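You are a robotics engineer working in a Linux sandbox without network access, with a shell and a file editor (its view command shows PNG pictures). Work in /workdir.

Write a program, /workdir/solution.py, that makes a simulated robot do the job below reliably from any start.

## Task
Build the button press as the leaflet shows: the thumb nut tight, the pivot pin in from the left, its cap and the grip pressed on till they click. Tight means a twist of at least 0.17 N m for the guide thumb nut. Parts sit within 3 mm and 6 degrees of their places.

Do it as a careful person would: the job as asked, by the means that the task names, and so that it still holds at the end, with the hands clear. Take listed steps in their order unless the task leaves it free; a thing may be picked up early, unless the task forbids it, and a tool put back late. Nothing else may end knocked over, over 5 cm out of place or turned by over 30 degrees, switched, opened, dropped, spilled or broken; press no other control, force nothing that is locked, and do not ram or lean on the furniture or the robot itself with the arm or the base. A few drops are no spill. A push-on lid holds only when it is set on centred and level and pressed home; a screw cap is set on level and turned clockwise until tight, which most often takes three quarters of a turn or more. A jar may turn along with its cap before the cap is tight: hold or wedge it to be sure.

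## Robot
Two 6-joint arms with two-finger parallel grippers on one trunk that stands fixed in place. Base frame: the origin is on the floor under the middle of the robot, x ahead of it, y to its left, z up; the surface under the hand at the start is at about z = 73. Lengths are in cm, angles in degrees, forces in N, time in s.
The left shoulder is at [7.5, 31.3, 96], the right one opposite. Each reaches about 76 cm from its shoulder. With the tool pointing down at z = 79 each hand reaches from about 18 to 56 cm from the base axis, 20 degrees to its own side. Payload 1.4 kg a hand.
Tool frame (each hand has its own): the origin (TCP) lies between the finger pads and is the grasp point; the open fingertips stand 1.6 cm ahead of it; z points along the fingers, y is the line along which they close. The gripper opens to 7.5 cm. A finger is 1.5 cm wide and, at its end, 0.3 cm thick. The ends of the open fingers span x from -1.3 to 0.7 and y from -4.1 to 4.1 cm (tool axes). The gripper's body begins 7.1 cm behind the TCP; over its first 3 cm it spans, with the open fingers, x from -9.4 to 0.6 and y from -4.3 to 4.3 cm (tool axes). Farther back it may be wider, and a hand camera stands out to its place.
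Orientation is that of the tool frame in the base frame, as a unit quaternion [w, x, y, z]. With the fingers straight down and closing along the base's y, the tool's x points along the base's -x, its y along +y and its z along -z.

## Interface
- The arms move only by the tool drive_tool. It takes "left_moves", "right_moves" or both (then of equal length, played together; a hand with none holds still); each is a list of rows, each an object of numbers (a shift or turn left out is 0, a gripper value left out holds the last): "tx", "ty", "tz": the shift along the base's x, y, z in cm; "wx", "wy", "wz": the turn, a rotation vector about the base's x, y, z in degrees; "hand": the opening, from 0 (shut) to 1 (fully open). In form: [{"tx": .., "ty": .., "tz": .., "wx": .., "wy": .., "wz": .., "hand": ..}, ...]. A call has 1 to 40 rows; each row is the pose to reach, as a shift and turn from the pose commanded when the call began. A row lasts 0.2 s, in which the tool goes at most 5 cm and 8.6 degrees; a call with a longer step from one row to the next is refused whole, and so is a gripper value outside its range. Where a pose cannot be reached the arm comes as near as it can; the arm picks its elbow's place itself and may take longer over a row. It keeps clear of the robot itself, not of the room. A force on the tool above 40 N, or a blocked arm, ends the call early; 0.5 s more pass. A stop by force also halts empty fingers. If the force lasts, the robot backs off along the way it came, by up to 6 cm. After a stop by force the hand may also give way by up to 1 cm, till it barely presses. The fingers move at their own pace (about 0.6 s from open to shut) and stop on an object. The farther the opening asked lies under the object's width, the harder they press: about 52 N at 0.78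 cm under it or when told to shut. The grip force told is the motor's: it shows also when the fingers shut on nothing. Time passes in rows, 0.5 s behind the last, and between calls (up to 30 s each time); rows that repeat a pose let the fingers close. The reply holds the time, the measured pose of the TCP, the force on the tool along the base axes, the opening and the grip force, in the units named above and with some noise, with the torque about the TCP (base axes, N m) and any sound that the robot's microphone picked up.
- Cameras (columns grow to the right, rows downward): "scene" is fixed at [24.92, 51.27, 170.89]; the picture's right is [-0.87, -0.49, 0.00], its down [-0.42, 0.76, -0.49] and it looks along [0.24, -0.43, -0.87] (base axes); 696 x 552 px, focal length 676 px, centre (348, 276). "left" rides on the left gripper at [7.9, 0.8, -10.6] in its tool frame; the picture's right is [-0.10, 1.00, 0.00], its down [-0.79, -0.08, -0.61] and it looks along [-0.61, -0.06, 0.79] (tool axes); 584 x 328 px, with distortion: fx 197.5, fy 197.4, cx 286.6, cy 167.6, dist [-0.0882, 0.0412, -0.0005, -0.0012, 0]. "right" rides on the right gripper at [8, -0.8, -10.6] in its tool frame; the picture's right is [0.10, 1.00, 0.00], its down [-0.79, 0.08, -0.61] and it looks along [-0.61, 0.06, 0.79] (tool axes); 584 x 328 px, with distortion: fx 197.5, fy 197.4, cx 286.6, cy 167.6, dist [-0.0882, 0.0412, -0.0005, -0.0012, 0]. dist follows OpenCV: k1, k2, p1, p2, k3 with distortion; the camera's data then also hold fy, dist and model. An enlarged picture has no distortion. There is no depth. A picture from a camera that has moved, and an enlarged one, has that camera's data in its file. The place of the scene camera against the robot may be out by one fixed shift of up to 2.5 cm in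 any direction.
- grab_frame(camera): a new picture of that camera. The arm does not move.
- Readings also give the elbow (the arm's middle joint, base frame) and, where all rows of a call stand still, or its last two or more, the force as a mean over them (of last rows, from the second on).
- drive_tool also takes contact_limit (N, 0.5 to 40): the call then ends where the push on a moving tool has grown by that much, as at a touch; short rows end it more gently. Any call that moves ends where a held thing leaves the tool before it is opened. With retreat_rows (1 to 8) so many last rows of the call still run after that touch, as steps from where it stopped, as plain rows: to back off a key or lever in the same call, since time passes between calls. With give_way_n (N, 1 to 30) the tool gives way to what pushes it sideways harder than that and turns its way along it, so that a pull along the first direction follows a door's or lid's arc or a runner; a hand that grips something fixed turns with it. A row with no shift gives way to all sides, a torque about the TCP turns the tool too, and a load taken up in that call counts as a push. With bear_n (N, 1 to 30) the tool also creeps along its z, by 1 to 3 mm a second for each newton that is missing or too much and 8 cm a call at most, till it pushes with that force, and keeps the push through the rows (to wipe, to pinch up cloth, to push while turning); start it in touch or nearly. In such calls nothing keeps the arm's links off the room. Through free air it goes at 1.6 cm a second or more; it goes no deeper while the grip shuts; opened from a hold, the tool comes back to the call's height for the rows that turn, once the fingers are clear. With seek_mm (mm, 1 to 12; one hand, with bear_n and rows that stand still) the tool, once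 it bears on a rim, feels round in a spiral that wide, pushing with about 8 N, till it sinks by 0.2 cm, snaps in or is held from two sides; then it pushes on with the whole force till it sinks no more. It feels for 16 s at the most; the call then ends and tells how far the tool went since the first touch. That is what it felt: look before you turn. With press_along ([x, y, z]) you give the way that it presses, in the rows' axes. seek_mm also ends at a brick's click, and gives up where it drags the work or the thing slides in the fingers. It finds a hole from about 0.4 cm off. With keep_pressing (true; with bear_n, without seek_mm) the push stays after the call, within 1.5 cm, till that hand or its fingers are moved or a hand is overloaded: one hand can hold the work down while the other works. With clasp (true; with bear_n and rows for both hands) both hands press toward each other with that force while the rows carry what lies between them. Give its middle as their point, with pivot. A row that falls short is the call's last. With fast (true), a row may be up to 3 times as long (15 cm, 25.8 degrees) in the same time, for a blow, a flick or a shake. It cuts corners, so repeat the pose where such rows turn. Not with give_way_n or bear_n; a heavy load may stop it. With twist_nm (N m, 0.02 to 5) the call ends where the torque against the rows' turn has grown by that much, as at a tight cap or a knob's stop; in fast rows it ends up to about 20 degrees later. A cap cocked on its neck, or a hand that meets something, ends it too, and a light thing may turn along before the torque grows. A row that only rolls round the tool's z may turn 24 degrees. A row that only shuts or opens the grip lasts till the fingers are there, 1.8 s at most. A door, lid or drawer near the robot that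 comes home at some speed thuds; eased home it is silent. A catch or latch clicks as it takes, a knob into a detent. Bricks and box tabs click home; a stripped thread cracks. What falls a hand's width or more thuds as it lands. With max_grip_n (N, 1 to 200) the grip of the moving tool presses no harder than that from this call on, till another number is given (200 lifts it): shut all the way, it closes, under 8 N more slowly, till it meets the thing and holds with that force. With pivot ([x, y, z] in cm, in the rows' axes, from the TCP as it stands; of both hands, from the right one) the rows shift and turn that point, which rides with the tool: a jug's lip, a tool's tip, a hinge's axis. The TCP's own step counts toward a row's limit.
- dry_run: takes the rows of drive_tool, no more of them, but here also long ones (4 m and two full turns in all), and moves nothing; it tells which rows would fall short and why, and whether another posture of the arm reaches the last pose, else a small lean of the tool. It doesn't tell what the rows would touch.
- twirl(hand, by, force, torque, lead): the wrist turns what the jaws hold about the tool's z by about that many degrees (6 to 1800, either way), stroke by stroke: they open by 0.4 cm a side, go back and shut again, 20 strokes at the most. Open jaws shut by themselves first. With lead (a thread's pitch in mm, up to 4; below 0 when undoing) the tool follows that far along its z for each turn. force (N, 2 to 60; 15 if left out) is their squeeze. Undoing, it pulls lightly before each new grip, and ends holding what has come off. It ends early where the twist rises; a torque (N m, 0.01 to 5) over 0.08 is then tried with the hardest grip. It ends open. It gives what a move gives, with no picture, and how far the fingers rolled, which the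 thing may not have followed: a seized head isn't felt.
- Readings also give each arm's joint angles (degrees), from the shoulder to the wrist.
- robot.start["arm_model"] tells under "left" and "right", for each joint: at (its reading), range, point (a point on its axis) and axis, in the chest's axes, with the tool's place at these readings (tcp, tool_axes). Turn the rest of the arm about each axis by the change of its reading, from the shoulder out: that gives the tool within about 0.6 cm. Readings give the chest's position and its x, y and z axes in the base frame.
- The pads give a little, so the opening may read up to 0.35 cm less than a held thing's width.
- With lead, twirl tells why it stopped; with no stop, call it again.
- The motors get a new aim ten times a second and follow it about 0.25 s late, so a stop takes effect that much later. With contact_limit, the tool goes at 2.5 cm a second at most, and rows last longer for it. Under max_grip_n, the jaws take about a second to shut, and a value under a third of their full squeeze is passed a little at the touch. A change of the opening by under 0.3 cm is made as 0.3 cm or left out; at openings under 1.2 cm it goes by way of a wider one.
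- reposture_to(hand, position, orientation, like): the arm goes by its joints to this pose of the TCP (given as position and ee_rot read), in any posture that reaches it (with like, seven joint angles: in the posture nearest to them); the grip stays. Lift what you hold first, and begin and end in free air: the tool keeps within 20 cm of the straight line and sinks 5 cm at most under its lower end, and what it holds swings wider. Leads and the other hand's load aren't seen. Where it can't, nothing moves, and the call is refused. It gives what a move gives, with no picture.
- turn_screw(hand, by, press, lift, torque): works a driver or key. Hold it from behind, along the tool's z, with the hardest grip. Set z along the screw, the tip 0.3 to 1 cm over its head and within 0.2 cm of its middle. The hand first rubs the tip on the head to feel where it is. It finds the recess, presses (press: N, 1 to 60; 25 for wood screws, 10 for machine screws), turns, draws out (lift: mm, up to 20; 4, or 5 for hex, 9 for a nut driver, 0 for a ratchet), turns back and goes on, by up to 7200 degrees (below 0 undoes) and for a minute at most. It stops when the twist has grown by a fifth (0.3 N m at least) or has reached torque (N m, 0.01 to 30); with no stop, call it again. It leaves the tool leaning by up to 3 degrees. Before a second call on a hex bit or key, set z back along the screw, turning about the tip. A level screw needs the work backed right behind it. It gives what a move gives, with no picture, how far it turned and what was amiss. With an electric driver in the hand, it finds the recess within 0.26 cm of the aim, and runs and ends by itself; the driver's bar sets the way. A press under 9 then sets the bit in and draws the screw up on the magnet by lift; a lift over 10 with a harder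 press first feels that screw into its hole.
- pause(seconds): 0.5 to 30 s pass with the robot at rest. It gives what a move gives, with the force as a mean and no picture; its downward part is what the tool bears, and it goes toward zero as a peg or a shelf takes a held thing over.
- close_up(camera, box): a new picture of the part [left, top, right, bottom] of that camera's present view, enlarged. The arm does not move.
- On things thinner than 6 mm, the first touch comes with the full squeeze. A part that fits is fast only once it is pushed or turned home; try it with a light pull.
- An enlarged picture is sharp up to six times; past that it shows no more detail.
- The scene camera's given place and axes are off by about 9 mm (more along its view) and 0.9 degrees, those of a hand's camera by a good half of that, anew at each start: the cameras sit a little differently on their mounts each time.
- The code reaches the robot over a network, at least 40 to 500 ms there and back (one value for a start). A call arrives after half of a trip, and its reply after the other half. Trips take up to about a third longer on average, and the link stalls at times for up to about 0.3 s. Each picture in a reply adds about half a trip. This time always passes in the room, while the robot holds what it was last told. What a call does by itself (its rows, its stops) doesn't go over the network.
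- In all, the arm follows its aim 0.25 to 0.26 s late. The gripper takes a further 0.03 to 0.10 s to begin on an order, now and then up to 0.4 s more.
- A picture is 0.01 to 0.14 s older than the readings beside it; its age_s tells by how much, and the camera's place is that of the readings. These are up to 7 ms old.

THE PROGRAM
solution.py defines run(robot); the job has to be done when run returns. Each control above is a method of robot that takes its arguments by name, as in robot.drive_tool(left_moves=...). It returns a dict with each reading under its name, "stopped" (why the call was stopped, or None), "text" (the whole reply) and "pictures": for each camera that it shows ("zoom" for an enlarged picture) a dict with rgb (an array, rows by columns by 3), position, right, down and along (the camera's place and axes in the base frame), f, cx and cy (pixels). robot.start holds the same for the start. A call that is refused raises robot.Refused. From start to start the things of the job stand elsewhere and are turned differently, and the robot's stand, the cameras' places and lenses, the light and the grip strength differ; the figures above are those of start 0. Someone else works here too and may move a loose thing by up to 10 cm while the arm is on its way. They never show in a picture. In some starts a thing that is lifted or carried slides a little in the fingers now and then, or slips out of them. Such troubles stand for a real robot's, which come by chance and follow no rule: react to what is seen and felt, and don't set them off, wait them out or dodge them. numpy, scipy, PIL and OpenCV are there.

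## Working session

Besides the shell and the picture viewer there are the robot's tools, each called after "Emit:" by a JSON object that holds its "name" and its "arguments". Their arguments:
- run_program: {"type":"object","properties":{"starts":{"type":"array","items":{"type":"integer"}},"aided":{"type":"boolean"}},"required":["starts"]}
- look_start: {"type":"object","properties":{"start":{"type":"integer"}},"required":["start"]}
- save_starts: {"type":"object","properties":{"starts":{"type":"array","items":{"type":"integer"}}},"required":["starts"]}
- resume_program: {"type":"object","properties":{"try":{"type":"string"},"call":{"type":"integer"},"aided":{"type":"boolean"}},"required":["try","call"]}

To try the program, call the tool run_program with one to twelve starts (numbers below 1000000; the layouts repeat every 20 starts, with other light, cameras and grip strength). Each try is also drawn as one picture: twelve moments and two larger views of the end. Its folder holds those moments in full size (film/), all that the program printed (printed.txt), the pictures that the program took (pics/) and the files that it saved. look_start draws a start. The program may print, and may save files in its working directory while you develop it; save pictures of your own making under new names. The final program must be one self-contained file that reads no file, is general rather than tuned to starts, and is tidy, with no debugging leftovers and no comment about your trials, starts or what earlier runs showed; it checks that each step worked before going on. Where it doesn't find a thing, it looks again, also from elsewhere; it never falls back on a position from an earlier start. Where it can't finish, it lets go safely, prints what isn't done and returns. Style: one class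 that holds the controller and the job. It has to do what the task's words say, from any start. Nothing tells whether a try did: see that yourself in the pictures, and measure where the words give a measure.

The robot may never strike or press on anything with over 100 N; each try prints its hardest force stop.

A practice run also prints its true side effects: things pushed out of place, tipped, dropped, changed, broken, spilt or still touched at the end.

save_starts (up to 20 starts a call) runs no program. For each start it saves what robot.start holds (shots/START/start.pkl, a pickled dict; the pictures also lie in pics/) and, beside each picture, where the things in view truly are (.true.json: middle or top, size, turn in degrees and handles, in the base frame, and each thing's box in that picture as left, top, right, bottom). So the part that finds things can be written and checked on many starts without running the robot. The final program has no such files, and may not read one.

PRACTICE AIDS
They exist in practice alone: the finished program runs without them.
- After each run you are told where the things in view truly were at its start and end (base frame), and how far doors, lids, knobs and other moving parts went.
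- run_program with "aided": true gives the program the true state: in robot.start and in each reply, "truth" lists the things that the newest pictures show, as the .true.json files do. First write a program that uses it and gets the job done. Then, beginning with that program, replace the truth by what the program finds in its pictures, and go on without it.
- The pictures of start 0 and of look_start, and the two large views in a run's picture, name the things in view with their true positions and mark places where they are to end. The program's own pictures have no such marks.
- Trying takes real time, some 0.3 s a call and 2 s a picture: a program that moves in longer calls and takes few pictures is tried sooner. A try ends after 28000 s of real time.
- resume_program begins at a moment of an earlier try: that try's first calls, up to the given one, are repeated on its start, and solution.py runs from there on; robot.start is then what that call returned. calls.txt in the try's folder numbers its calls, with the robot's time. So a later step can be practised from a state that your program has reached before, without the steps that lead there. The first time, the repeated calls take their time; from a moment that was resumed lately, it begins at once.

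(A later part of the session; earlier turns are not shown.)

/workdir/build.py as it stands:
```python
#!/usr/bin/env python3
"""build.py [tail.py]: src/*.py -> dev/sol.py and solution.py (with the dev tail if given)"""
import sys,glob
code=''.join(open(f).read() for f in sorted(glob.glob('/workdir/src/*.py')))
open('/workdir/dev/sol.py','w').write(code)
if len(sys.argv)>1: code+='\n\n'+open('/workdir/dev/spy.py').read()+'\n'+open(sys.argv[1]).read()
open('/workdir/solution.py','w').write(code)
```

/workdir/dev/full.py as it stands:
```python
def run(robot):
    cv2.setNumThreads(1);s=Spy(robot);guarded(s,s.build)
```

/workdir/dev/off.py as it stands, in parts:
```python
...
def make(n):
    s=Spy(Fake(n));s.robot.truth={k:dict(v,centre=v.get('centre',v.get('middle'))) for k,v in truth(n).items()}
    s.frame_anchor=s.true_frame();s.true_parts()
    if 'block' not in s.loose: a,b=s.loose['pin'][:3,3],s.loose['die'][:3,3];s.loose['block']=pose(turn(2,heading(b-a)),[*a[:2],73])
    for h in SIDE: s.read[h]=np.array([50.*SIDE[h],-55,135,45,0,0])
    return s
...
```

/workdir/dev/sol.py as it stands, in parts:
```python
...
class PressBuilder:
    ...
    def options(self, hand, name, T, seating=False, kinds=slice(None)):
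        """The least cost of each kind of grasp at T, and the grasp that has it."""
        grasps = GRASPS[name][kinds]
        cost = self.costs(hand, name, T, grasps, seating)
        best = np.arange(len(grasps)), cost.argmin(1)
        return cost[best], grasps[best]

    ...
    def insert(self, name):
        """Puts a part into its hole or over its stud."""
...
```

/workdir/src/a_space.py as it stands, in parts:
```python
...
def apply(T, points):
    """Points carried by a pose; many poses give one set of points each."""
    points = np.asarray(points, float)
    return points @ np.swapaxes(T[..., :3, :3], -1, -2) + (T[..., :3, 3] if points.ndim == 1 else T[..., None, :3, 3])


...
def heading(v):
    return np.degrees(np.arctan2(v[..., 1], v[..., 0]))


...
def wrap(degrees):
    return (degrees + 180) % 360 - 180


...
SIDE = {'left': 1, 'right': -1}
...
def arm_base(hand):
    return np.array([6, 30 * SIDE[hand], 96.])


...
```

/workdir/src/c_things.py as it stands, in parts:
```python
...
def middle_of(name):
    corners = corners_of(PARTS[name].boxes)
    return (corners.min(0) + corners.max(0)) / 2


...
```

```bash
cd /workdir; cat dev/off.py; cat dev/spy.py; ls shots | head -30
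```

```text
"""offline builder from saved starts (true layout)"""
import sys,pickle,json,time,glob
__name0=__name__
G={'__name__':'offline'}
exec(open('/workdir/dev/sol.py').read()+'\n'+open('/workdir/dev/spy.py').read(),G)
globals().update({k:v for k,v in G.items() if not k.startswith('__')})
from lay import truth
class Fake:
    Refused=Exception
    def __init__(s,n): s.start=pickle.load(open(f'/workdir/shots/{n}/start.pkl','rb'))
def make(n):
    s=Spy(Fake(n));s.robot.truth={k:dict(v,centre=v.get('centre',v.get('middle'))) for k,v in truth(n).items()}
    s.frame_anchor=s.true_frame();s.true_parts()
    if 'block' not in s.loose: a,b=s.loose['pin'][:3,3],s.loose['die'][:3,3];s.loose['block']=pose(turn(2,heading(b-a)),[*a[:2],73])
    for h in SIDE: s.read[h]=np.array([50.*SIDE[h],-55,135,45,0,0])
    return s
def at(x,y,yaw): return pose(turn(2,yaw),[x,y,73])@shift(-FRAME_MIDDLE)
def load(run,tag):
    d=sorted(glob.glob('/workdir/runs/'+run+'*'))[-1];f=Fake(0);f.start['pictures']=pickle.load(open(f'{d}/cp/{tag}.pkl','rb'))['lens'];s=Spy(f);s.restore(f'{d}/cp/{tag}.pkl');return s
import pickle,time,os,sys
np.set_printoptions(precision=2,suppress=True,linewidth=170)
GY=180
NAMES={'die':'lower die','guide':'edge guide','nut':'guide thumb nut','bush':'guide bush','spring':'return spring','ram':'press ram','lever':'press lever','pin':'pivot pin','cap':'pivot cap','grip':'lever grip','block':'die block'}
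LOG=open('log.txt','a',buffering=1) if __name__!='offline' else sys.stdout
def log(*a): print(*a,file=LOG)
class Tap:
    def __init__(s,r): s.r=r;s.start=r.start;s.Refused=r.Refused;s.n=0;s.truth={};s.t=0;s.pics=0;s.real=0;s.eat(r.start)
    def eat(s,r):
        for t in r.get('truth',[]) or []: s.truth[t['name']]=t
        s.t=r.get('t',s.t)
    def __getattr__(s,k):
        if k.startswith('__'): raise AttributeError(k)
        def f(**a):
            s.n+=1;t0=time.time();r=getattr(s.r,k)(**a);s.real+=time.time()-t0;s.eat(r);s.pics+=k in('close_up','grab_frame')
            e=[l[:260] for l in r['text'].split('\n') if l.strip() and not l.startswith(('left_','right_','chest','t:')) and 'joints allow' not in l and 'stops so far' not in l] if k not in('close_up','grab_frame') else []
            if e or r.get('stopped'): log(f'   ! #{s.n} {k}',r.get('stopped'),e)
            return r
        return f
_fit=fit;LAST={}
def fit(shape,T,v,trust,widths=(4,2,1)):
    m=_fit(shape,T,v,trust,widths)
    if 'id' in v:
        d=v['id']['fits'];k=len(shape['edges'])
        if k not in d or m.score>d[k][0]:
            e=outline(shape,m.pose,v);d[k]=(m.score,np.float32(project(v,apply(m.pose,e[:,:3]))),inverse(v['camera'])@m.pose)
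    return m
class Spy(PressBuilder):
    def __init__(s,robot):
        s.shots=[];s.t0=time.time();super().__init__(Tap(robot))
    def say(s,*a): log(f'[#{s.robot.n} t={s.robot.t:.0f} real={time.time()-s.t0:.0f} cpu={time.process_time():.0f}]',*a)
    def look(s,name,point=None,radius=0.):
        v=super().look(name,point,radius);n=len(s.shots);os.makedirs('v',exist_ok=True)
        cv2.imwrite(f'v/{n:03d}.png',v['rgb'][...,::-1])
        v['id']=dict(n=n,call=s.robot.n,name=name,f=v['f'],centre=v['centre'],camera=v['camera'],fits={},by=sys._getframe(1).f_code.co_name,gap=dict(s.gap),read=dict(s.read),mounts=s.mounts,frame=None if s.frame_anchor is None else s.frame(),truth=dict(s.robot.truth),held={h:(n,inverse(s.camera(h))@s.load(h)) for h,(n,_) in s.held.items()},seated=dict(s.seated))
        s.shots.append(v['id']);return v
    def see_frame(s,view,reach=0.):
        a=inverse(view['camera'])@s.frame();ok=super().see_frame(view,reach);d=between(a@shift(0,2,15),inverse(view['camera'])@s.frame()@shift(0,2,15))
        log(f"   v{view['id']['n']} {view['name']} frame {'ok' if ok else 'FAILED'} {max([f[0] for f in view['id']['fits'].values()],default=0):.2f}",d);return ok
    def dump(s): pickle.dump(s.shots,open('shots.pkl','wb'))
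    def checkpoint(s,tag):
        d={k:v for k,v in s.__dict__.items() if k not in('robot','shots','t0')};d['_truth']=s.robot.truth;d['_n']=s.robot.n
        os.makedirs('cp',exist_ok=True);pickle.dump({k:(v if k!='fixtures' else [tuple(b) for b in v]) for k,v in d.items()},open(f'cp/{tag}.pkl','wb'));s.say('CHECKPOINT',tag,'call',s.robot.n)
    def restore(s,path):
        d=pickle.load(open(path,'rb'));s.robot.truth=d.pop('_truth');s.robot.n=d.pop('_n');s.__dict__.update(d);s.last_seen=s.last_seen if isinstance(s.last_seen,dict) else {};s.fixtures=[Box(*b) for b in s.fixtures];s.troubles=0;s.failed={h:[] for h in SIDE}
        n=6*len(BLOCKS)-len(s.state);s.state=np.pad(s.state,(0,n));s.spread=np.pad(s.spread,(0,n))
    def true_frame(s):
        t=s.robot.truth['press frame'];return pose(turn(2,t['yaw']),[*t['centre'][:2],73])@shift(-FRAME_MIDDLE)
    def true_parts(s):
        for k,n in NAMES.items():
            t=s.robot.truth.get(n)
            if not t or k in s.seated or k in [n for n,_ in s.held.values()]: continue
            c=np.array(t['centre']);R=turn(2,t['yaw'])
            if k=='block': s.loose[k]=pose(turn(2,t['yaw']+(90 if t['size'][0]<t['size'][1] else 0)),[c[0],c[1],73])
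            elif k=='guide': s.loose[k]=pose(R,[c[0],c[1],73])@shift(.35,0,0)
            elif k=='lever': s.loose[k]=pose(turn(2,t['yaw']),[c[0],c[1],73])@shift(0,7.6,0)
            elif k=='grip': s.loose[k]=shift(c[0],c[1],73)@pose(turn(2,t['yaw']+GY))@RESTS['grip'][0]
            else: s.loose[k]=shift(c-[0,0,PARTS[k].height/2])
def resumed(robot,path):
    st=robot.start;d=pickle.load(open(path,'rb'));st['pictures']=d['lens'];s=Spy(robot);s.restore(path);return s
def best(view): return max([f[0] for f in view['id']['fits'].values()],default=0)
def _wrap(name,fn):
    base=getattr(PressBuilder,name,None)
    if base: setattr(Spy,name,lambda s,*a,**k: fn(s,lambda:base(s,*a,**k),*a,**k))
def _loose(s,f,name,a,view,*r):
    T=f();log(f"   v{view['id']['n']} {name} loose {best(view):.2f}",None if T is None else T[:3,3]-a[:3,3]);return T
def _dumping(tag):
    def g(s,f,*a,**k):
        try: return f()
        except Trouble as e:
            if __name__!='offline': s.args=[[tuple(b) for b in x] if isinstance(x,list) and x and isinstance(x[0],Box) else x for x in a];s.checkpoint(f'fail_{tag}_{s.robot.n}')
            raise
    return g
_wrap('travel',_dumping('travel'))
def _held(s,f,hand,camera=None):
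    a=s.load(hand);ok=f();b=s.load(hand);v=s.shots[-1];R=s.frame()[:3,:3].T
    log(f"   v{v['n']} {v['name']} held {ok} {best(dict(id=v)):.2f}",R@(b[:3,3]-a[:3,3]),R@rotvec(b[:3,:3]@a[:3,:3].T));return ok
def _focus(s,f,camera,*a):
    ok=f();v=s.shots[-1];log(f"   v{v['n']} {camera} focus {s.focus} {ok} {best(dict(id=v)):.2f}",s.state[BLOCKS['focus']]);return ok
_wrap('see_focus',_focus)
def _settle(s,f,hand,T,*a,**k):
    n=s.robot.n;e=f();(s.robot.n-n>2) and log(f'   settle in {s.robot.n-n}');return e
def _stroke(s,f,hand,seat,keys):
    b=s.off_seat(hand,seat);e=f();log(f'   #{s.robot.n} {sys._getframe(2).f_code.co_name}',b[:3],'->',e,'lag',*s.lag[hand][:,:4].round(1));return e
def _plan(s,f,name,*a):
    h,g,p=_dumping('plan')(s,f,name,*a);s.say('plan',name,h,round(angle(g[:3,2],-Z)),None if p is None else p[:2,3]);return h,g,p
def _take(s,f,hand,name,grasp):
    ok=f();s.say('take',hand,name,ok,'gap',s.gap[hand],s.joints(hand).round());return ok
for n,fn in dict(see_loose=_loose,see_held=_held,settle=_settle,stroke=_stroke,plan=_plan,take=_take).items(): _wrap(n,fn)
def rel(s,name):
    t=s.robot.truth[NAMES[name]];return apply(inverse(s.true_frame()),t['centre']),t.get('tilt'),t['yaw']
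def tf(s):
    t=s.robot.truth.get('press frame');return t and (t['centre'][:2],t['yaw'],t.get('tilt'))
def _step(s,f):
    name=s.to_do()[0];s.say('STEP',name)
    try: f()
    except Trouble as e: s.say('TROUBLE',name,e);raise
    s.say('DONE',name,s.robot.truth and rel(s,name));s.checkpoint(name)
def _haul(s,f,way):
    s.say('haul from',stance_of(s.frame()),tf(s),'to',way[-1],len(way));f();s.say('hauled',stance_of(s.frame()),tf(s))
def _hg(s,f,way):
    h,g,c=f();s.say('  grasp',h,g[:3,3],'tilt',angle(g[:3,2],-Z).round(),'spin',heading(g[:3,1]).round(),c,'to',way[c-1],'effort',s.haul_loads(h,frame_at(way[:c],73.),g)[1].max().round(2));return h,g,c
def _survey(s,f):
    n=len(s.shots);m=s.missing();f();e={}
    if s.robot.truth:
        L=s.loose;s.loose={};s.true_parts();T,s.loose=s.loose,L
        e={k:round(float(d),1) for k in L if k in T and (d:=np.linalg.norm(apply(L[k],middle_of(k))-apply(T[k],middle_of(k))))>1.5}
    s.say('survey',len(s.shots)-n,'pics; sought',m,'errors',e,'frame',stance_of(s.frame()),tf(s))
def _mark(tag):
    def g(s,f,*a,**k): r=f();s.checkpoint(tag);return r
    return g
def _tell(tag):
    def g(s,f,*a,**k):
        try: r=f()
        except Trouble as e: s.say(tag,'TROUBLE',e);raise
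        s.say(tag,[x for x in a if isinstance(x,(str,Exception))],r if not isinstance(r,tuple) else r[0]);return r
    return g
for n,fn in dict(do_step=_step,haul=_haul,haul_grasp=_hg,survey=_survey,get_ready=_mark('ready'),bring_home=_mark('home'),
  **{k:_tell(k) for k in 'see_seated tighten_nut snap_cap snap_grip press recover forget find_frame inspect_loose set_down lay_down tip_lever refute enter lower retake leave'.split()}).items(): _wrap(n,fn)
_push=PressBuilder.push
def push(s,hand,T,*a,**k):
    ok=_push(s,hand,T,*a,**k)
    if sys._getframe(1).f_code.co_name=='drag': log('   drag',ok,'off',between(T if T.ndim==2 else T[-1],s.tool(hand)).round(1),'lead',s.lead(hand).round(1),'F',a[1][-1].round(),a[2][-1].round(1),'gap',s.gap[hand])
    return ok
Spy.push=push
_drive=PressBuilder.drive
def drive(s,aims,gaps=None,**o):
    ok=_drive(s,aims,gaps,**o);by=sys._getframe(1).f_code.co_name
    if by=='press': log('   press',ok,*[f"{k[0]} at {apply(inverse(s.frame()),s.tool(k)[:3,3])} q {s.joints(k).round()} maxlead {np.abs(joints_for(k,aims[k])[0]-s.read[k]).max(0).round(1)}" for k in SIDE])
    return ok
Spy.drive=drive
def guarded(s,f):
    import traceback
    try: f()
    except Exception: log(traceback.format_exc());print('CRASH',traceback.format_exc()[-300:])
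    finally: s.say('END');s.dump()
PATIENCE=7
_recover=Spy.recover
def recover(s,t):
    s.troubles=getattr(s,'troubles',0)+1
    if s.troubles>PATIENCE: raise RuntimeError('too many troubles')
    return _recover(s,t)
Spy.recover=recover
0
1
10
11
12
13
14
15
16
17
18
19
2
3
4
5
6
7
8
9
```

```bash
cd /workdir; cat src/b_vision.py
```

```text
# ---------------------------------------------------------------- shapes, as the cameras see them
# A shape holds points on its edges (with their direction), on rims (with the normals to both sides), cones and
# points along tubes (these three show only as outlines) and convex solids (which hide what lies behind them).

FACES = 14
NOTHING = dict(edges=np.zeros((0, 6)), rims=np.zeros((0, 4, 3)), cones=np.zeros((0, 9)), tubes=np.zeros((0, 7)),
               solids=np.zeros((0, FACES + 2, 4)))


def join(*shapes):
    return {k: np.concatenate([NOTHING[k]] + [s[k] for s in shapes if k in s]) for k in NOTHING}


def moved(T, shape):
    edges, rims, cones, tubes, solids = join(shape).values()
    R = T[:3, :3].T
    normals = solids[..., :3] @ R
    return dict(edges=np.c_[apply(T, edges[:, :3]), edges[:, 3:] @ R], rims=rims @ R + np.outer([1, 0, 0, 0], T[:3, 3]),
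                cones=np.c_[apply(T, cones[:, :3]), cones[:, 3:6] @ R, cones[:, 6:]],
                tubes=np.c_[apply(T, tubes[:, :3]), tubes[:, 3:6] @ R, tubes[:, 6:]],
                solids=np.concatenate([normals, solids[..., 3:] + (normals @ T[:3, 3])[..., None]], -1))


def wire(points, step=.25):
    points, edges = np.array(points, float), []
        n = max(1, round(np.linalg.norm(b - a) / step))
        edges.append(np.c_[a + (np.arange(n)[:, None] + .5) / n * (b - a), np.tile(unit(b - a), (n, 1))])
    return dict(edges=np.vstack(edges))


def ring(radius, at, axis=Z, step=.12):
    a = np.linspace(0, 2 * np.pi, max(16, round(2 * np.pi * radius / step)), endpoint=False)
    edges = np.c_[radius * np.cos(a), radius * np.sin(a), 0 * a, -np.sin(a), np.cos(a), 0 * a]
    return moved(along(axis, at), dict(edges=edges))


def solid(planes):
    planes = np.array(planes, float)
    planes /= np.linalg.norm(planes[:, :3], axis=1)[:, None]
    return dict(solids=planes[np.arange(FACES + 2) % len(planes)][None])


def hull(points):
    return solid(np.unique(ConvexHull(points).equations.round(4), axis=0) * [1, 1, 1, -1])


def block(x, y, z):
    return solid([(-1, 0, 0, -x[0]), (1, 0, 0, x[1]), (0, -1, 0, -y[0]), (0, 1, 0, y[1]), (0, 0, -1, -z[0]), (0, 0, 1, z[1])])


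def loop(x, y, z):
    return [(x[0], y[0], z), (x[1], y[0], z), (x[1], y[1], z), (x[0], y[1], z), (x[0], y[0], z)]


def brick(x, y, z, step=.25):
    low, high = loop(x, y, z[0]), loop(x, y, z[1])
    return join(block(x, y, z), wire(low, step), wire(high, step), *[wire(pair, step) for pair in zip(low[:4], high)])


def rod(a, b, radius):
    a, b = np.array(a, float), np.array(b, float)
    return dict(cones=np.r_[a, unit(b - a), radius, radius, np.linalg.norm(b - a)][None])


def lathe(profile, at=(0, 0, 0), axis=Z, smooth=False):
    """A turned shape from (radius, height) pairs; a smooth one has an edge only at its foot, and rims elsewhere."""
    shapes = [ring(r, (0, 0, z)) for r, z in profile]
    runs = np.diff([*profile, (0, profile[-1][1])], axis=0)
    for i in range(1, len(profile)) if smooth else ():
        points, tangents = np.split(shapes[i]['edges'], 2, 1)
        normals = [rise * np.cross(tangents, Z) - run * Z for run, rise in runs[i - 1:i + 1]]
        shapes[i] = dict(rims=np.stack([points, tangents, *normals], 1))
    inset = np.cos(np.pi / FACES)
    for (r0, z0), (r1, z1) in zip(profile, profile[1:]):
        if z1 > z0:
            slope = (r1 - r0) / (z1 - z0)
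            sides = [(np.cos(a), np.sin(a), -slope * inset, (r0 - slope * z0) * inset)
                     for a in np.arange(FACES) * 2 * np.pi / FACES]
            shapes += [dict(cones=np.array([[0, 0, z0, 0, 0, 1, r0, r1, z1 - z0]])),
                       solid(sides + [(0, 0, -1, -z0), (0, 0, 1, z1)])]
    return moved(along(axis, at), join(*shapes))


def coil(radius, thickness, turns, heights):
    """Wire wound about the z axis, with its middle at these heights after so many turns."""
    t = np.arange(0, turns[-1], .025)
    points = np.c_[radius * turn(2, 360 * t)[..., 0][:, :2], np.interp(t, turns, heights)]
    tubes = np.c_[points, unit(np.gradient(points, axis=0)), 0 * t + thickness / 2]
    return join(dict(tubes=tubes, solids=lathe([(radius - .02, heights[0]), (radius - .02, heights[-1] - .06)])['solids']))


def variants(shape):
    """The ways in which a shape may show: a coil's wire may begin anywhere around its axis."""
    return [moved(pose(turn(2, a)), shape) for a in range(0, 360, 60)] if len(shape['tubes']) else [shape]


def shadow_of(boxes):
    """Boxes as a shape that only hides."""
    return join(*[moved(b.pose, block(*np.c_[-b.half, b.half])) for b in boxes])


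def hidden(points, eye, solids, grow=-.015):
    """Which points have a solid between them and the eye."""
    if not len(solids) or not len(points):
        return np.zeros(len(points), bool)
    normals, points = np.float32(solids[..., :3].reshape(-1, 3).T), np.float32(points)
    room = np.float32(solids[..., 3].ravel() + grow) - points @ normals
    rate = (np.float32(eye) - points) @ normals
    t = (room / np.where(np.abs(rate) < 1e-9, np.float32(1e-9), rate)).reshape(len(points), len(solids), -1)
    entering = rate.reshape(t.shape) <= -1e-9
    return (np.where(entering, t, 0).max(2) < np.where(entering, 1, t).min(2)).any(1)


def contour(shape, eye):
    """Edge points of a shape, with its outlines as the eye sees them."""
    rims = shape['rims']
    rims = rims[(rims[:, 2:] * (eye - rims[:, :1])).sum(2).prod(1) < 0]
    middle, tangent, radius = np.split(shape['tubes'], [3, 6], 1)
    across = radius * unit(np.cross(tangent, eye - middle))
    edges = [shape['edges'], rims[:, :2].reshape(-1, 6), np.c_[middle + across, tangent], np.c_[middle - across, tangent]]
    for cone in shape['cones']:
        foot, axis, (r0, r1, height) = cone[:3], cone[3:6], cone[6:]
        rise = (eye - foot) @ axis
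        side = eye - foot - axis * rise
        cos = (r0 + (r1 - r0) / height * rise) / max(np.linalg.norm(side), 1e-9)
        if abs(cos) < 1:
            f = np.linspace(0, 1, 2 * max(1, round(height / (.1 if height < 3 else .25))) + 1)[1::2, None]
            side = unit(side)
            across = np.sqrt(1 - cos ** 2) * np.cross(axis, side)
            for out in (side * cos + across, side * cos - across):
                line = axis * height + out * (r1 - r0)
                edges.append(np.c_[foot + out * r0 + f * line, np.tile(unit(line), (len(f), 1))])
    return np.vstack(edges)


# ---------------------------------------------------------------- matching shapes to pictures
# A view is a dict: the picture, its gradients, the lens, the camera's pose and the cover that may hide things.

Match = namedtuple('Match', 'pose score count information')


def make_view(picture, camera):
    rgb = np.asarray(picture['rgb'])
    image = cv2.GaussianBlur(np.log(rgb.astype(np.float32) + 25), (0, 0), 1.)
    gx, gy = cv2.Sobel(image, -1, 1, 0, scale=1 / 8), cv2.Sobel(image, -1, 0, 1, scale=1 / 8)
    total = np.ones((1, 3), np.float32)
    tensor = cv2.merge([cv2.transform(product, total) for product in (gx * gx, gx * gy, gy * gy)])
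    grain = np.sqrt(np.percentile(tensor[::3, ::3, 0] + tensor[::3, ::3, 2], 40))
    return dict(rgb=rgb, tensor=tensor, grain=max(.002, 1.5 * float(grain)), camera=camera, cover=NOTHING, maps={},
                f=picture['f'], centre=np.array([picture['cx'], picture['cy']]) - .5, size=np.array(rgb.shape[1::-1]))


def project(view, points):
    seen = apply(inverse(view['camera']), points)
    return view['centre'] + view['f'] * seen[..., :2] / np.maximum(seen[..., 2:], .5)


def on_level(view, pixels, z):
    """Where the rays through pixels meet the height z."""
    pixels = np.asarray(pixels, float)
    rays = np.concatenate([(pixels - view['centre']) / view['f'], np.ones(pixels.shape[:-1] + (1,))], -1)
    rays, eye = rays @ view['camera'][:3, :3].T, view['camera'][:3, 3]
    return eye + rays * (z - eye[2]) / np.minimum(rays[..., 2:], -1e-3)


def in_view(view, points, border=3):
    uv = project(view, points)
    ahead = (points - view['camera'][:3, 3]) @ view['camera'][:3, 2] > 2
    return ahead & ((uv > border) & (uv < view['size'] - 1 - border)).all(-1)


def outline(shape, T, view, border=3):
    """The edge points of a shape at T that the view shows."""
    eye = apply(inverse(T), view['camera'][:3, 3])
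    edges = contour(shape, eye)
    edges = edges[in_view(view, apply(T, edges[:, :3]), border)]
    edges = edges[np.abs((unit(eye - edges[:, :3]) * edges[:, 3:]).sum(1)) < .97]
    edges = edges[~hidden(edges[:, :3], eye, shape['solids'])]
    return edges[~hidden(apply(T, edges[:, :3]), view['camera'][:3, 3], view['cover']['solids'], .03)]


def pixels_of(view, T, edges):
    """Pixels of edge points and the normals there."""
    uv = project(view, apply(T, edges[:, :3]))
    tangent = unit(project(view, apply(T, edges[:, :3] + .01 * edges[:, 3:])) - uv)
    return uv, np.c_[-tangent[:, 1], tangent[:, 0]]


def contrast(tensor, nx, ny):
    across = tensor[..., 0] * nx * nx + 2 * tensor[..., 1] * nx * ny + tensor[..., 2] * ny * ny
    return np.sqrt(np.maximum(3 * across - 2 * (tensor[..., 0] + tensor[..., 2]), 0))


def strength(view, value):
    value = np.maximum(value - .7 * view['grain'], 0)
    return value / (value + 2.5 * view['grain'])


def crossings(view, uv, normals, reach):
    """Offsets and strengths of the picture's edges along each normal."""
    steps = np.arange(-reach - 1, reach + 2.)
    grid = np.float32(uv[:, None] + normals[:, None] * steps[:, None])
    tangent = np.float32(normals[:, None, ::-1] * [1, -1])
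    tensor = sum(cv2.remap(view['tensor'], grid + k * tangent, None, cv2.INTER_LINEAR) for k in (-2, 0, 2)) / 3
    value = contrast(tensor, normals[:, :1], normals[:, 1:])
    before, here, after = value[:, :-2], value[:, 1:-1], value[:, 2:]
    peak = (here >= before) & (here > after)
    fine = .5 * (before - after) / np.minimum(before - 2 * here + after, -1e-9)
    return steps[1:-1] + np.where(peak, fine, 0), np.where(peak, strength(view, here), 0)


def fit(shape, T, view, trust, widths=(4, 2, 1)):
    """Draws a shape's edges onto those of the view; trust is the information of the pose T, in its own axes."""
    prior = T
    for width in widths:
        edges = outline(shape, T, view)
        if not len(edges):
            return Match(T, 0., 0, np.zeros((6, 6)))
        points, (uv, normals) = edges[:, :3], pixels_of(view, T, edges)
        offsets, strengths = crossings(view, uv, normals, int(2.5 * width + 2))
        for _ in range(4):
            M = inverse(view['camera']) @ T
            seen = apply(M, points)
            errors = offsets - ((project(view, apply(T, points)) - uv) * normals).sum(1)[:, None]
            likeness = strengths * np.exp(-.5 * (errors / width) ** 2)
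            best = np.arange(len(points)), likeness.argmax(1)
            J = (np.c_[normals, -(normals * seen[:, :2]).sum(1) / seen[:, 2]] * view['f'] / seen[:, 2:]) @ M[:3, :3]
            J = np.c_[J, np.radians(np.cross(points, J))]
            weight = .3 * likeness[best] / width ** 2
            information = J.T @ (J * weight[:, None])
            T = nudge(T, np.linalg.solve(information + trust, J.T @ (weight * errors[best]) - trust @ between(prior, T)))
    return Match(T, float(likeness[best].mean()), len(points), information)


def trust_of(*spread):
    return np.diag(1 / np.array(spread, float) ** 2)


def edge_maps(view, cell):
    """Edge strength in eight directions, pooled over cells of that many pixels."""
    if cell not in view['maps']:
        maps = [strength(view, contrast(view['tensor'], np.float32(np.cos(a)), np.float32(np.sin(a))))
                for a in np.arange(8) * np.pi / 8]
        view['maps'][cell] = [cv2.dilate(m, np.ones((cell + 1, cell + 1), np.uint8))[::cell, ::cell] for m in maps]
    return view['maps'][cell]


def sweep(shape, T, view, reach, cell):
    """Scores of the shape's outline when it is slid over the picture by up to reach pixels."""
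    edges = outline(shape, T, view, -(reach // 2))
    edges, n = edges[::len(edges) // 200 + 1], reach // cell
    total = np.zeros((2 * n + 1, 2 * n + 1), np.float32)
    if len(edges) < 10:
        return total
    uv, normals = pixels_of(view, T, edges)
    maps = edge_maps(view, cell)
    rows, columns = maps[0].shape
    for (x, y), k in zip(np.round(uv / cell).astype(int), np.round(heading(normals) / 22.5).astype(int) % 8):
        x0, x1, y0, y1 = max(x - n, 0), min(x + n + 1, columns), max(y - n, 0), min(y + n + 1, rows)
        if x1 > x0 and y1 > y0:
            total[y0 - y + n:y1 - y + n, x0 - x + n:x1 - x + n] += maps[k][y0:y1, x0:x1]
    return total / len(edges)


def search(shape, poses, view, reach, trust, middle, level=False, cell=2, tries=4):
    """The best fit from several poses, each slid by up to reach cm across the view (with level: over the table)."""
    seeds, shapes = [], variants(shape)
    for T, shape in product(poses, shapes):
        centre = apply(T, middle)
        depth = max(apply(inverse(view['camera']), centre)[2], 3.)
        scores = sweep(shape, T, view, int(min(reach * view['f'] / depth, 300)) + cell, cell)
        peaks = np.argwhere((scores == cv2.dilate(scores, np.ones((5, 5)))) & (scores > .75 * scores.max()))
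        for y, x in peaks[np.argsort(-scores[tuple(peaks.T)])[:tries]]:
            slide = (np.array([x, y]) - len(scores) // 2) * cell
            step = (on_level(view, project(view, centre) + slide, centre[2]) - centre if level
                    else view['camera'][:3, :2] @ slide * depth / view['f'])
            seeds.append((scores[y, x], shape, shift(step) @ T))
    seeds.sort(key=lambda seed: -seed[0])
    fits = [fit(shape, T, view, trust, (1.5 * cell, 2, 1)) for _, shape, T in seeds[:tries + len(shapes) - 1]]
    return max(fits, key=lambda match: match.score, default=Match(poses[0], 0., 0, np.zeros((6, 6))))


def tints(rgb, white):
    """Which pixels are green, yellow, red, black or grey, if white is the table's colour."""
    r, g, b = np.moveaxis((np.float32(rgb) + 4) / (white + 4), -1, 0)
    masks = dict(green=(g > 1.22 * r) & (g > 1.04 * b), yellow=(r > 1.25 * b) & (g > 1.12 * b) & (r > .95 * g),
                 red=(r > 1.3 * g) & (g < 1.15 * b))
    plain = ~(masks['green'] | masks['yellow'] | masks['red'])
    return dict(masks, black=~masks['green'] & (r + g + b < 2.1) & (r - b < .15), grey=plain)


def tint_share(view, points, tint):
    """The share of the points at which the view shows that tint."""
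    points = points[in_view(view, points)]
    points = points[~hidden(points, view['camera'][:3, 3], view['cover']['solids'])]
    columns, rows = project(view, points).round().astype(int).T
    return tints(view['rgb'][rows, columns], view['white'])[tint].sum() / max(len(points), 1)


def clutter(view, pixels):
    """Strength of the edges that run in more than one direction within that many pixels."""
    xx, xy, yy = np.moveaxis(view['tensor'], -1, 0)
    weight = strength(view, np.sqrt(xx + yy) / 1.5) ** 2 / (xx + yy + 1e-12)
    xx, xy, yy = (cv2.GaussianBlur(product * weight, (0, 0), pixels) for product in (xx, xy, yy))
    return (xx + yy) / 2 - np.hypot((xx - yy) / 2, xy)
```

```bash
cd /workdir; export OMP_NUM_THREADS=1 OPENBLAS_NUM_THREADS=1; python build.py dev/full.py; cd dev; cat > /tmp/g1.py <<'E'
import sys;sys.path.insert(0,'/workdir/dev')
from off import *
for n in range(20):
    s=make(n)
    T=s.loose['guide'];m=apply(T,middle_of('guide'))
    o={}
    for h in SIDE:
        d=m-arm_base(h);c=s.options(h,'guide',T)[0]
        o[h]=(round(np.hypot(*d[:2]),1),round(wrap(heading(T[:3,0])-heading(d))),int(np.isfinite(c).sum()))
    others={k:min(round(float(np.hypot(*(apply(t,middle_of(k))-arm_base(h))[:2]))) for h in SIDE) for k,t in s.loose.items()}
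    print(n,m[:2].round(1),round(heading(T[:3,0])),o,{k:v for k,v in others.items() if v>55})
E
python /tmp/g1.py
```

```text
0 [ 58.5 -18.9] -127 {'left': (np.float64(71.7), -84, 0), 'right': (np.float64(53.7), -139, 5)} {'bush': 60}
1 [ 73.7 -26.5] -77 {'left': (np.float64(88.2), -37, 0), 'right': (np.float64(67.8), -80, 0)} {'guide': 68, 'nut': 56, 'spring': 59}
2 [ 33.1 -31. ] 118 {'left': (np.float64(66.7), -176, 0), 'right': (np.float64(27.1), 120, 26)} {'die': 56, 'cap': 60}
3 [ 39.9 -54.3] -12 {'left': (np.float64(90.9), 56, 0), 'right': (np.float64(41.7), 24, 14)} {}
4 [ 72.  -46.7] 36 {'left': (np.float64(101.2), 85, 0), 'right': (np.float64(68.1), 50, 0)} {'guide': 68, 'ram': 62}
5 [ 52.9 -29.7] -59 {'left': (np.float64(75.9), -7, 0), 'right': (np.float64(46.9), -59, 15)} {'die': 59, 'pin': 57, 'block': 57}
6 [ 66.3 -48.2] -58 {'left': (np.float64(98.7), -6, 0), 'right': (np.float64(63.0), -41, 0)} {'die': 56, 'guide': 63}
7 [ 67.7 -38.6] -23 {'left': (np.float64(92.3), 25, 0), 'right': (np.float64(62.3), -15, 5)} {'guide': 62}
8 [ 55.4 -22.5] -77 {'left': (np.float64(72.1), -30, 0), 'right': (np.float64(50.0), -86, 19)} {'bush': 63}
9 [ 61.1 -42.3] -95 {'left': (np.float64(90.9), -42, 0), 'right': (np.float64(56.5), -82, 0)} {'guide': 56}
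10 [ 42.1 -13.2] -92 {'left': (np.float64(56.3), -42, 7), 'right': (np.float64(39.8), -117, 18)} {}
11 [53.4  7.2] -171 {'left': (np.float64(52.6), -145, 7), 'right': (np.float64(60.3), 151, 3)} {'ram': 57}
12 [ 59.1 -28.4] 142 {'left': (np.float64(78.9), -170, 0), 'right': (np.float64(53.1), 140, 4)} {}
13 [38.3 -5.3] -66 {'left': (np.float64(47.8), -18, 12), 'right': (np.float64(40.7), -103, 30)} {}
14 [ 42.8 -52.5] 37 {'left': (np.float64(90.3), 103, 0), 'right': (np.float64(43.1), 68, 29)} {'die': 58, 'nut': 56, 'grip': 61}
15 [ 44.2 -37.2] 140 {'left': (np.float64(77.3), -160, 0), 'right': (np.float64(38.9), 151, 13)} {'cap': 61}
16 [ 27.6 -13.2] 139 {'left': (np.float64(48.3), -158, 5), 'right': (np.float64(27.4), 101, 18)} {}
17 [ 42.3 -54.4] -64 {'left': (np.float64(91.9), 3, 0), 'right': (np.float64(43.7), -30, 13)} {'spring': 61}
18 [ 60.3 -23.8] -103 {'left': (np.float64(76.4), -58, 0), 'right': (np.float64(54.7), -110, 7)} {}
19 [ 69.  -23.4] -55 {'left': (np.float64(82.6), -15, 0), 'right': (np.float64(63.3), -61, 0)} {'die': 59, 'guide': 63, 'pin': 57, 'block': 57}
```

```bash
cd /workdir; python - <<'E'
import cv2,numpy as np,glob
ims=[]
for n in (1,4,6,9,13,19):
    f=sorted(glob.glob(f'shots/{n}/pics/*scene.png'))[0];im=cv2.imread(f)[20:440,40:660];cv2.putText(im,str(n),(5,25),0,1,(0,0,255),2);ims.append(im)
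cv2.imwrite('/tmp/a.png',np.vstack([np.hstack(ims[:3]),np.hstack(ims[3:])]))
E
grep -v "   v\|twist" runs/045_start69/log.txt | cut -c1-220 | head -40
```

```text
[#4 t=10 real=17 cpu=4] find_frame [] None
[#78 t=187 real=506 cpu=109] inspect_loose ['guide'] None
[#78 t=187 real=506 cpu=109] survey 47 pics; sought ['die', 'guide', 'nut', 'bush', 'spring', 'ram', 'lever', 'pin', 'cap', 'grip', 'block'] errors {'guide': 80.5} frame [ 62.36 -15.06 -18.58] ([62.0, -15.2], -19.0, 0)
[#79 t=187 real=509 cpu=109] CHECKPOINT ready call 79
[#93 t=194 real=529 cpu=113] survey 13 pics; sought [] errors {'guide': 81.9} frame [ 62.35 -15.05 -18.57] ([62.0, -15.2], -19.0, 0)
[#93 t=194 real=532 cpu=115] plan lever right 0 [ 40.49 -44.55]
[#95 t=207 real=536 cpu=115] forget ['lever'] None
[#95 t=207 real=536 cpu=115] take right lever False gap 3.61 [ -6.  25. 123.  33.   1. -97.]
[#112 t=226 real=571 cpu=125] inspect_loose ['lever'] None
[#112 t=226 real=571 cpu=125] survey 15 pics; sought ['lever'] errors {'guide': 81.9} frame [ 62.35 -15.04 -18.56] ([62.0, -15.2], -19.0, 0)
[#112 t=226 real=572 cpu=125] plan cap left 30 [54. 38.]
   settle in 3
[#125 t=245 real=583 cpu=126] take left cap True gap 1.9 [-45.  58.  72.  21.  -3.  -5.]
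[#131 t=257 real=593 cpu=126] set_down ['left'] None
[#146 t=266 real=615 cpu=130] survey 13 pics; sought [] errors {'guide': 81.9} frame [ 62.35 -15.04 -18.56] ([62.0, -15.2], -19.0, 0)
[#146 t=266 real=616 cpu=130] haul from [ 62.35 -15.04 -18.56] ([62.0, -15.2], -19.0, 0) to [ 46.79 -10.85 -85.27] 23
[#146 t=266 real=616 cpu=131]   grasp right [ 0.   0.2 15.8] tilt 40.0 spin 180.0 23 to [ 46.79 -10.85 -85.27] effort 0.77
   drag True off [ 0.2 -0.7  0.   0.9  0.4  0.9] lead [ 1.6 -5.2 -0.8  0.2  6.2 -3.4] F [-4.  2. 14.] [-0.   0.5 -0.3] gap 3.98
   drag True off [ 0.4 -1.1 -0.   2.5  0.9  3.1] lead [ 2.4 -4.4 -1.1 -2.   7.6 -3.5] F [-6.  2. 14.] [ 0.3  0.5 -0.5] gap 3.98
   drag True off [ 0.4 -1.1  0.2  2.9  0.8  3.8] lead [ 3.4 -4.  -1.7 -3.2  8.5  0. ] F [-8.  4. 14.] [ 0.2  0.2 -0.1] gap 3.98
   drag True off [ 0.4 -1.4  0.3  4.   0.4  3.9] lead [ 1.9 -3.5 -3.3 -2.6  0.8 -0.6] F [-6.  2. 12.] [-0.2  0.1 -1. ] gap 3.98
   drag True off [ 0.5 -1.5  0.2  4.5  0.5  4.9] lead [ 1.8 -2.7 -3.6 -4.6  2.4  1.2] F [-6.  2. 12.] [-0.2  0.1 -1. ] gap 3.98
   drag True off [-0.1  0.1 -0.2  0.  -0.3 -0.3] lead [-0.1  0.8 -0.3  0.1  0.3  0. ] F [-0.  0.  0.] [-0.  0. -0.] gap 3.98
[#160 t=299 real=638 cpu=132] hauled [ 46.54 -11.25 -86.96] ([46.6, -11.2], -87.0, 0)
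[#174 t=305 real=660 cpu=136] survey 13 pics; sought [] errors {'guide': 81.9} frame [ 46.89 -11.01 -86.77] ([46.6, -11.2], -87.0, 0)
[#174 t=305 real=660 cpu=136] CHECKPOINT home call 174
[#174 t=305 real=660 cpu=136] STEP die
[#174 t=305 real=661 cpu=136] plan die right 35 [ 45. -37.]
   settle in 3
[#186 t=332 real=672 cpu=137] take right die True gap 2.27 [39. 59. 65. 24.  1.  1.]
[#193 t=351 real=684 cpu=138] set_down ['right'] None
[#193 t=351 real=684 cpu=138] plan die right 35 None
[#203 t=364 real=693 cpu=139] take right die True gap 2.27 [  7.  62.  72.  66. -30.  56.]
   settle in 4
   settle in 4
   #224 rock [-0.34  0.12  1.05] -> [-0.17  0.1   1.03 -0.11 -0.14 -0.07] lag [-0.5 -1.1 -1.  -0.7] [0.4 0.6 0.4 0.9]
   settle in 4
   #235 rock [0.1  0.13 0.92] -> [ 0.05  0.22  0.1   0.95  0.31 -0.22] lag [-0.5 -1.  -1.  -0.5] [0.5 0.7 0.4 1. ]
[#235 t=409 real=738 cpu=141] enter ['right'] None
[#235 t=409 real=738 cpu=141] lower ['right'] True
```

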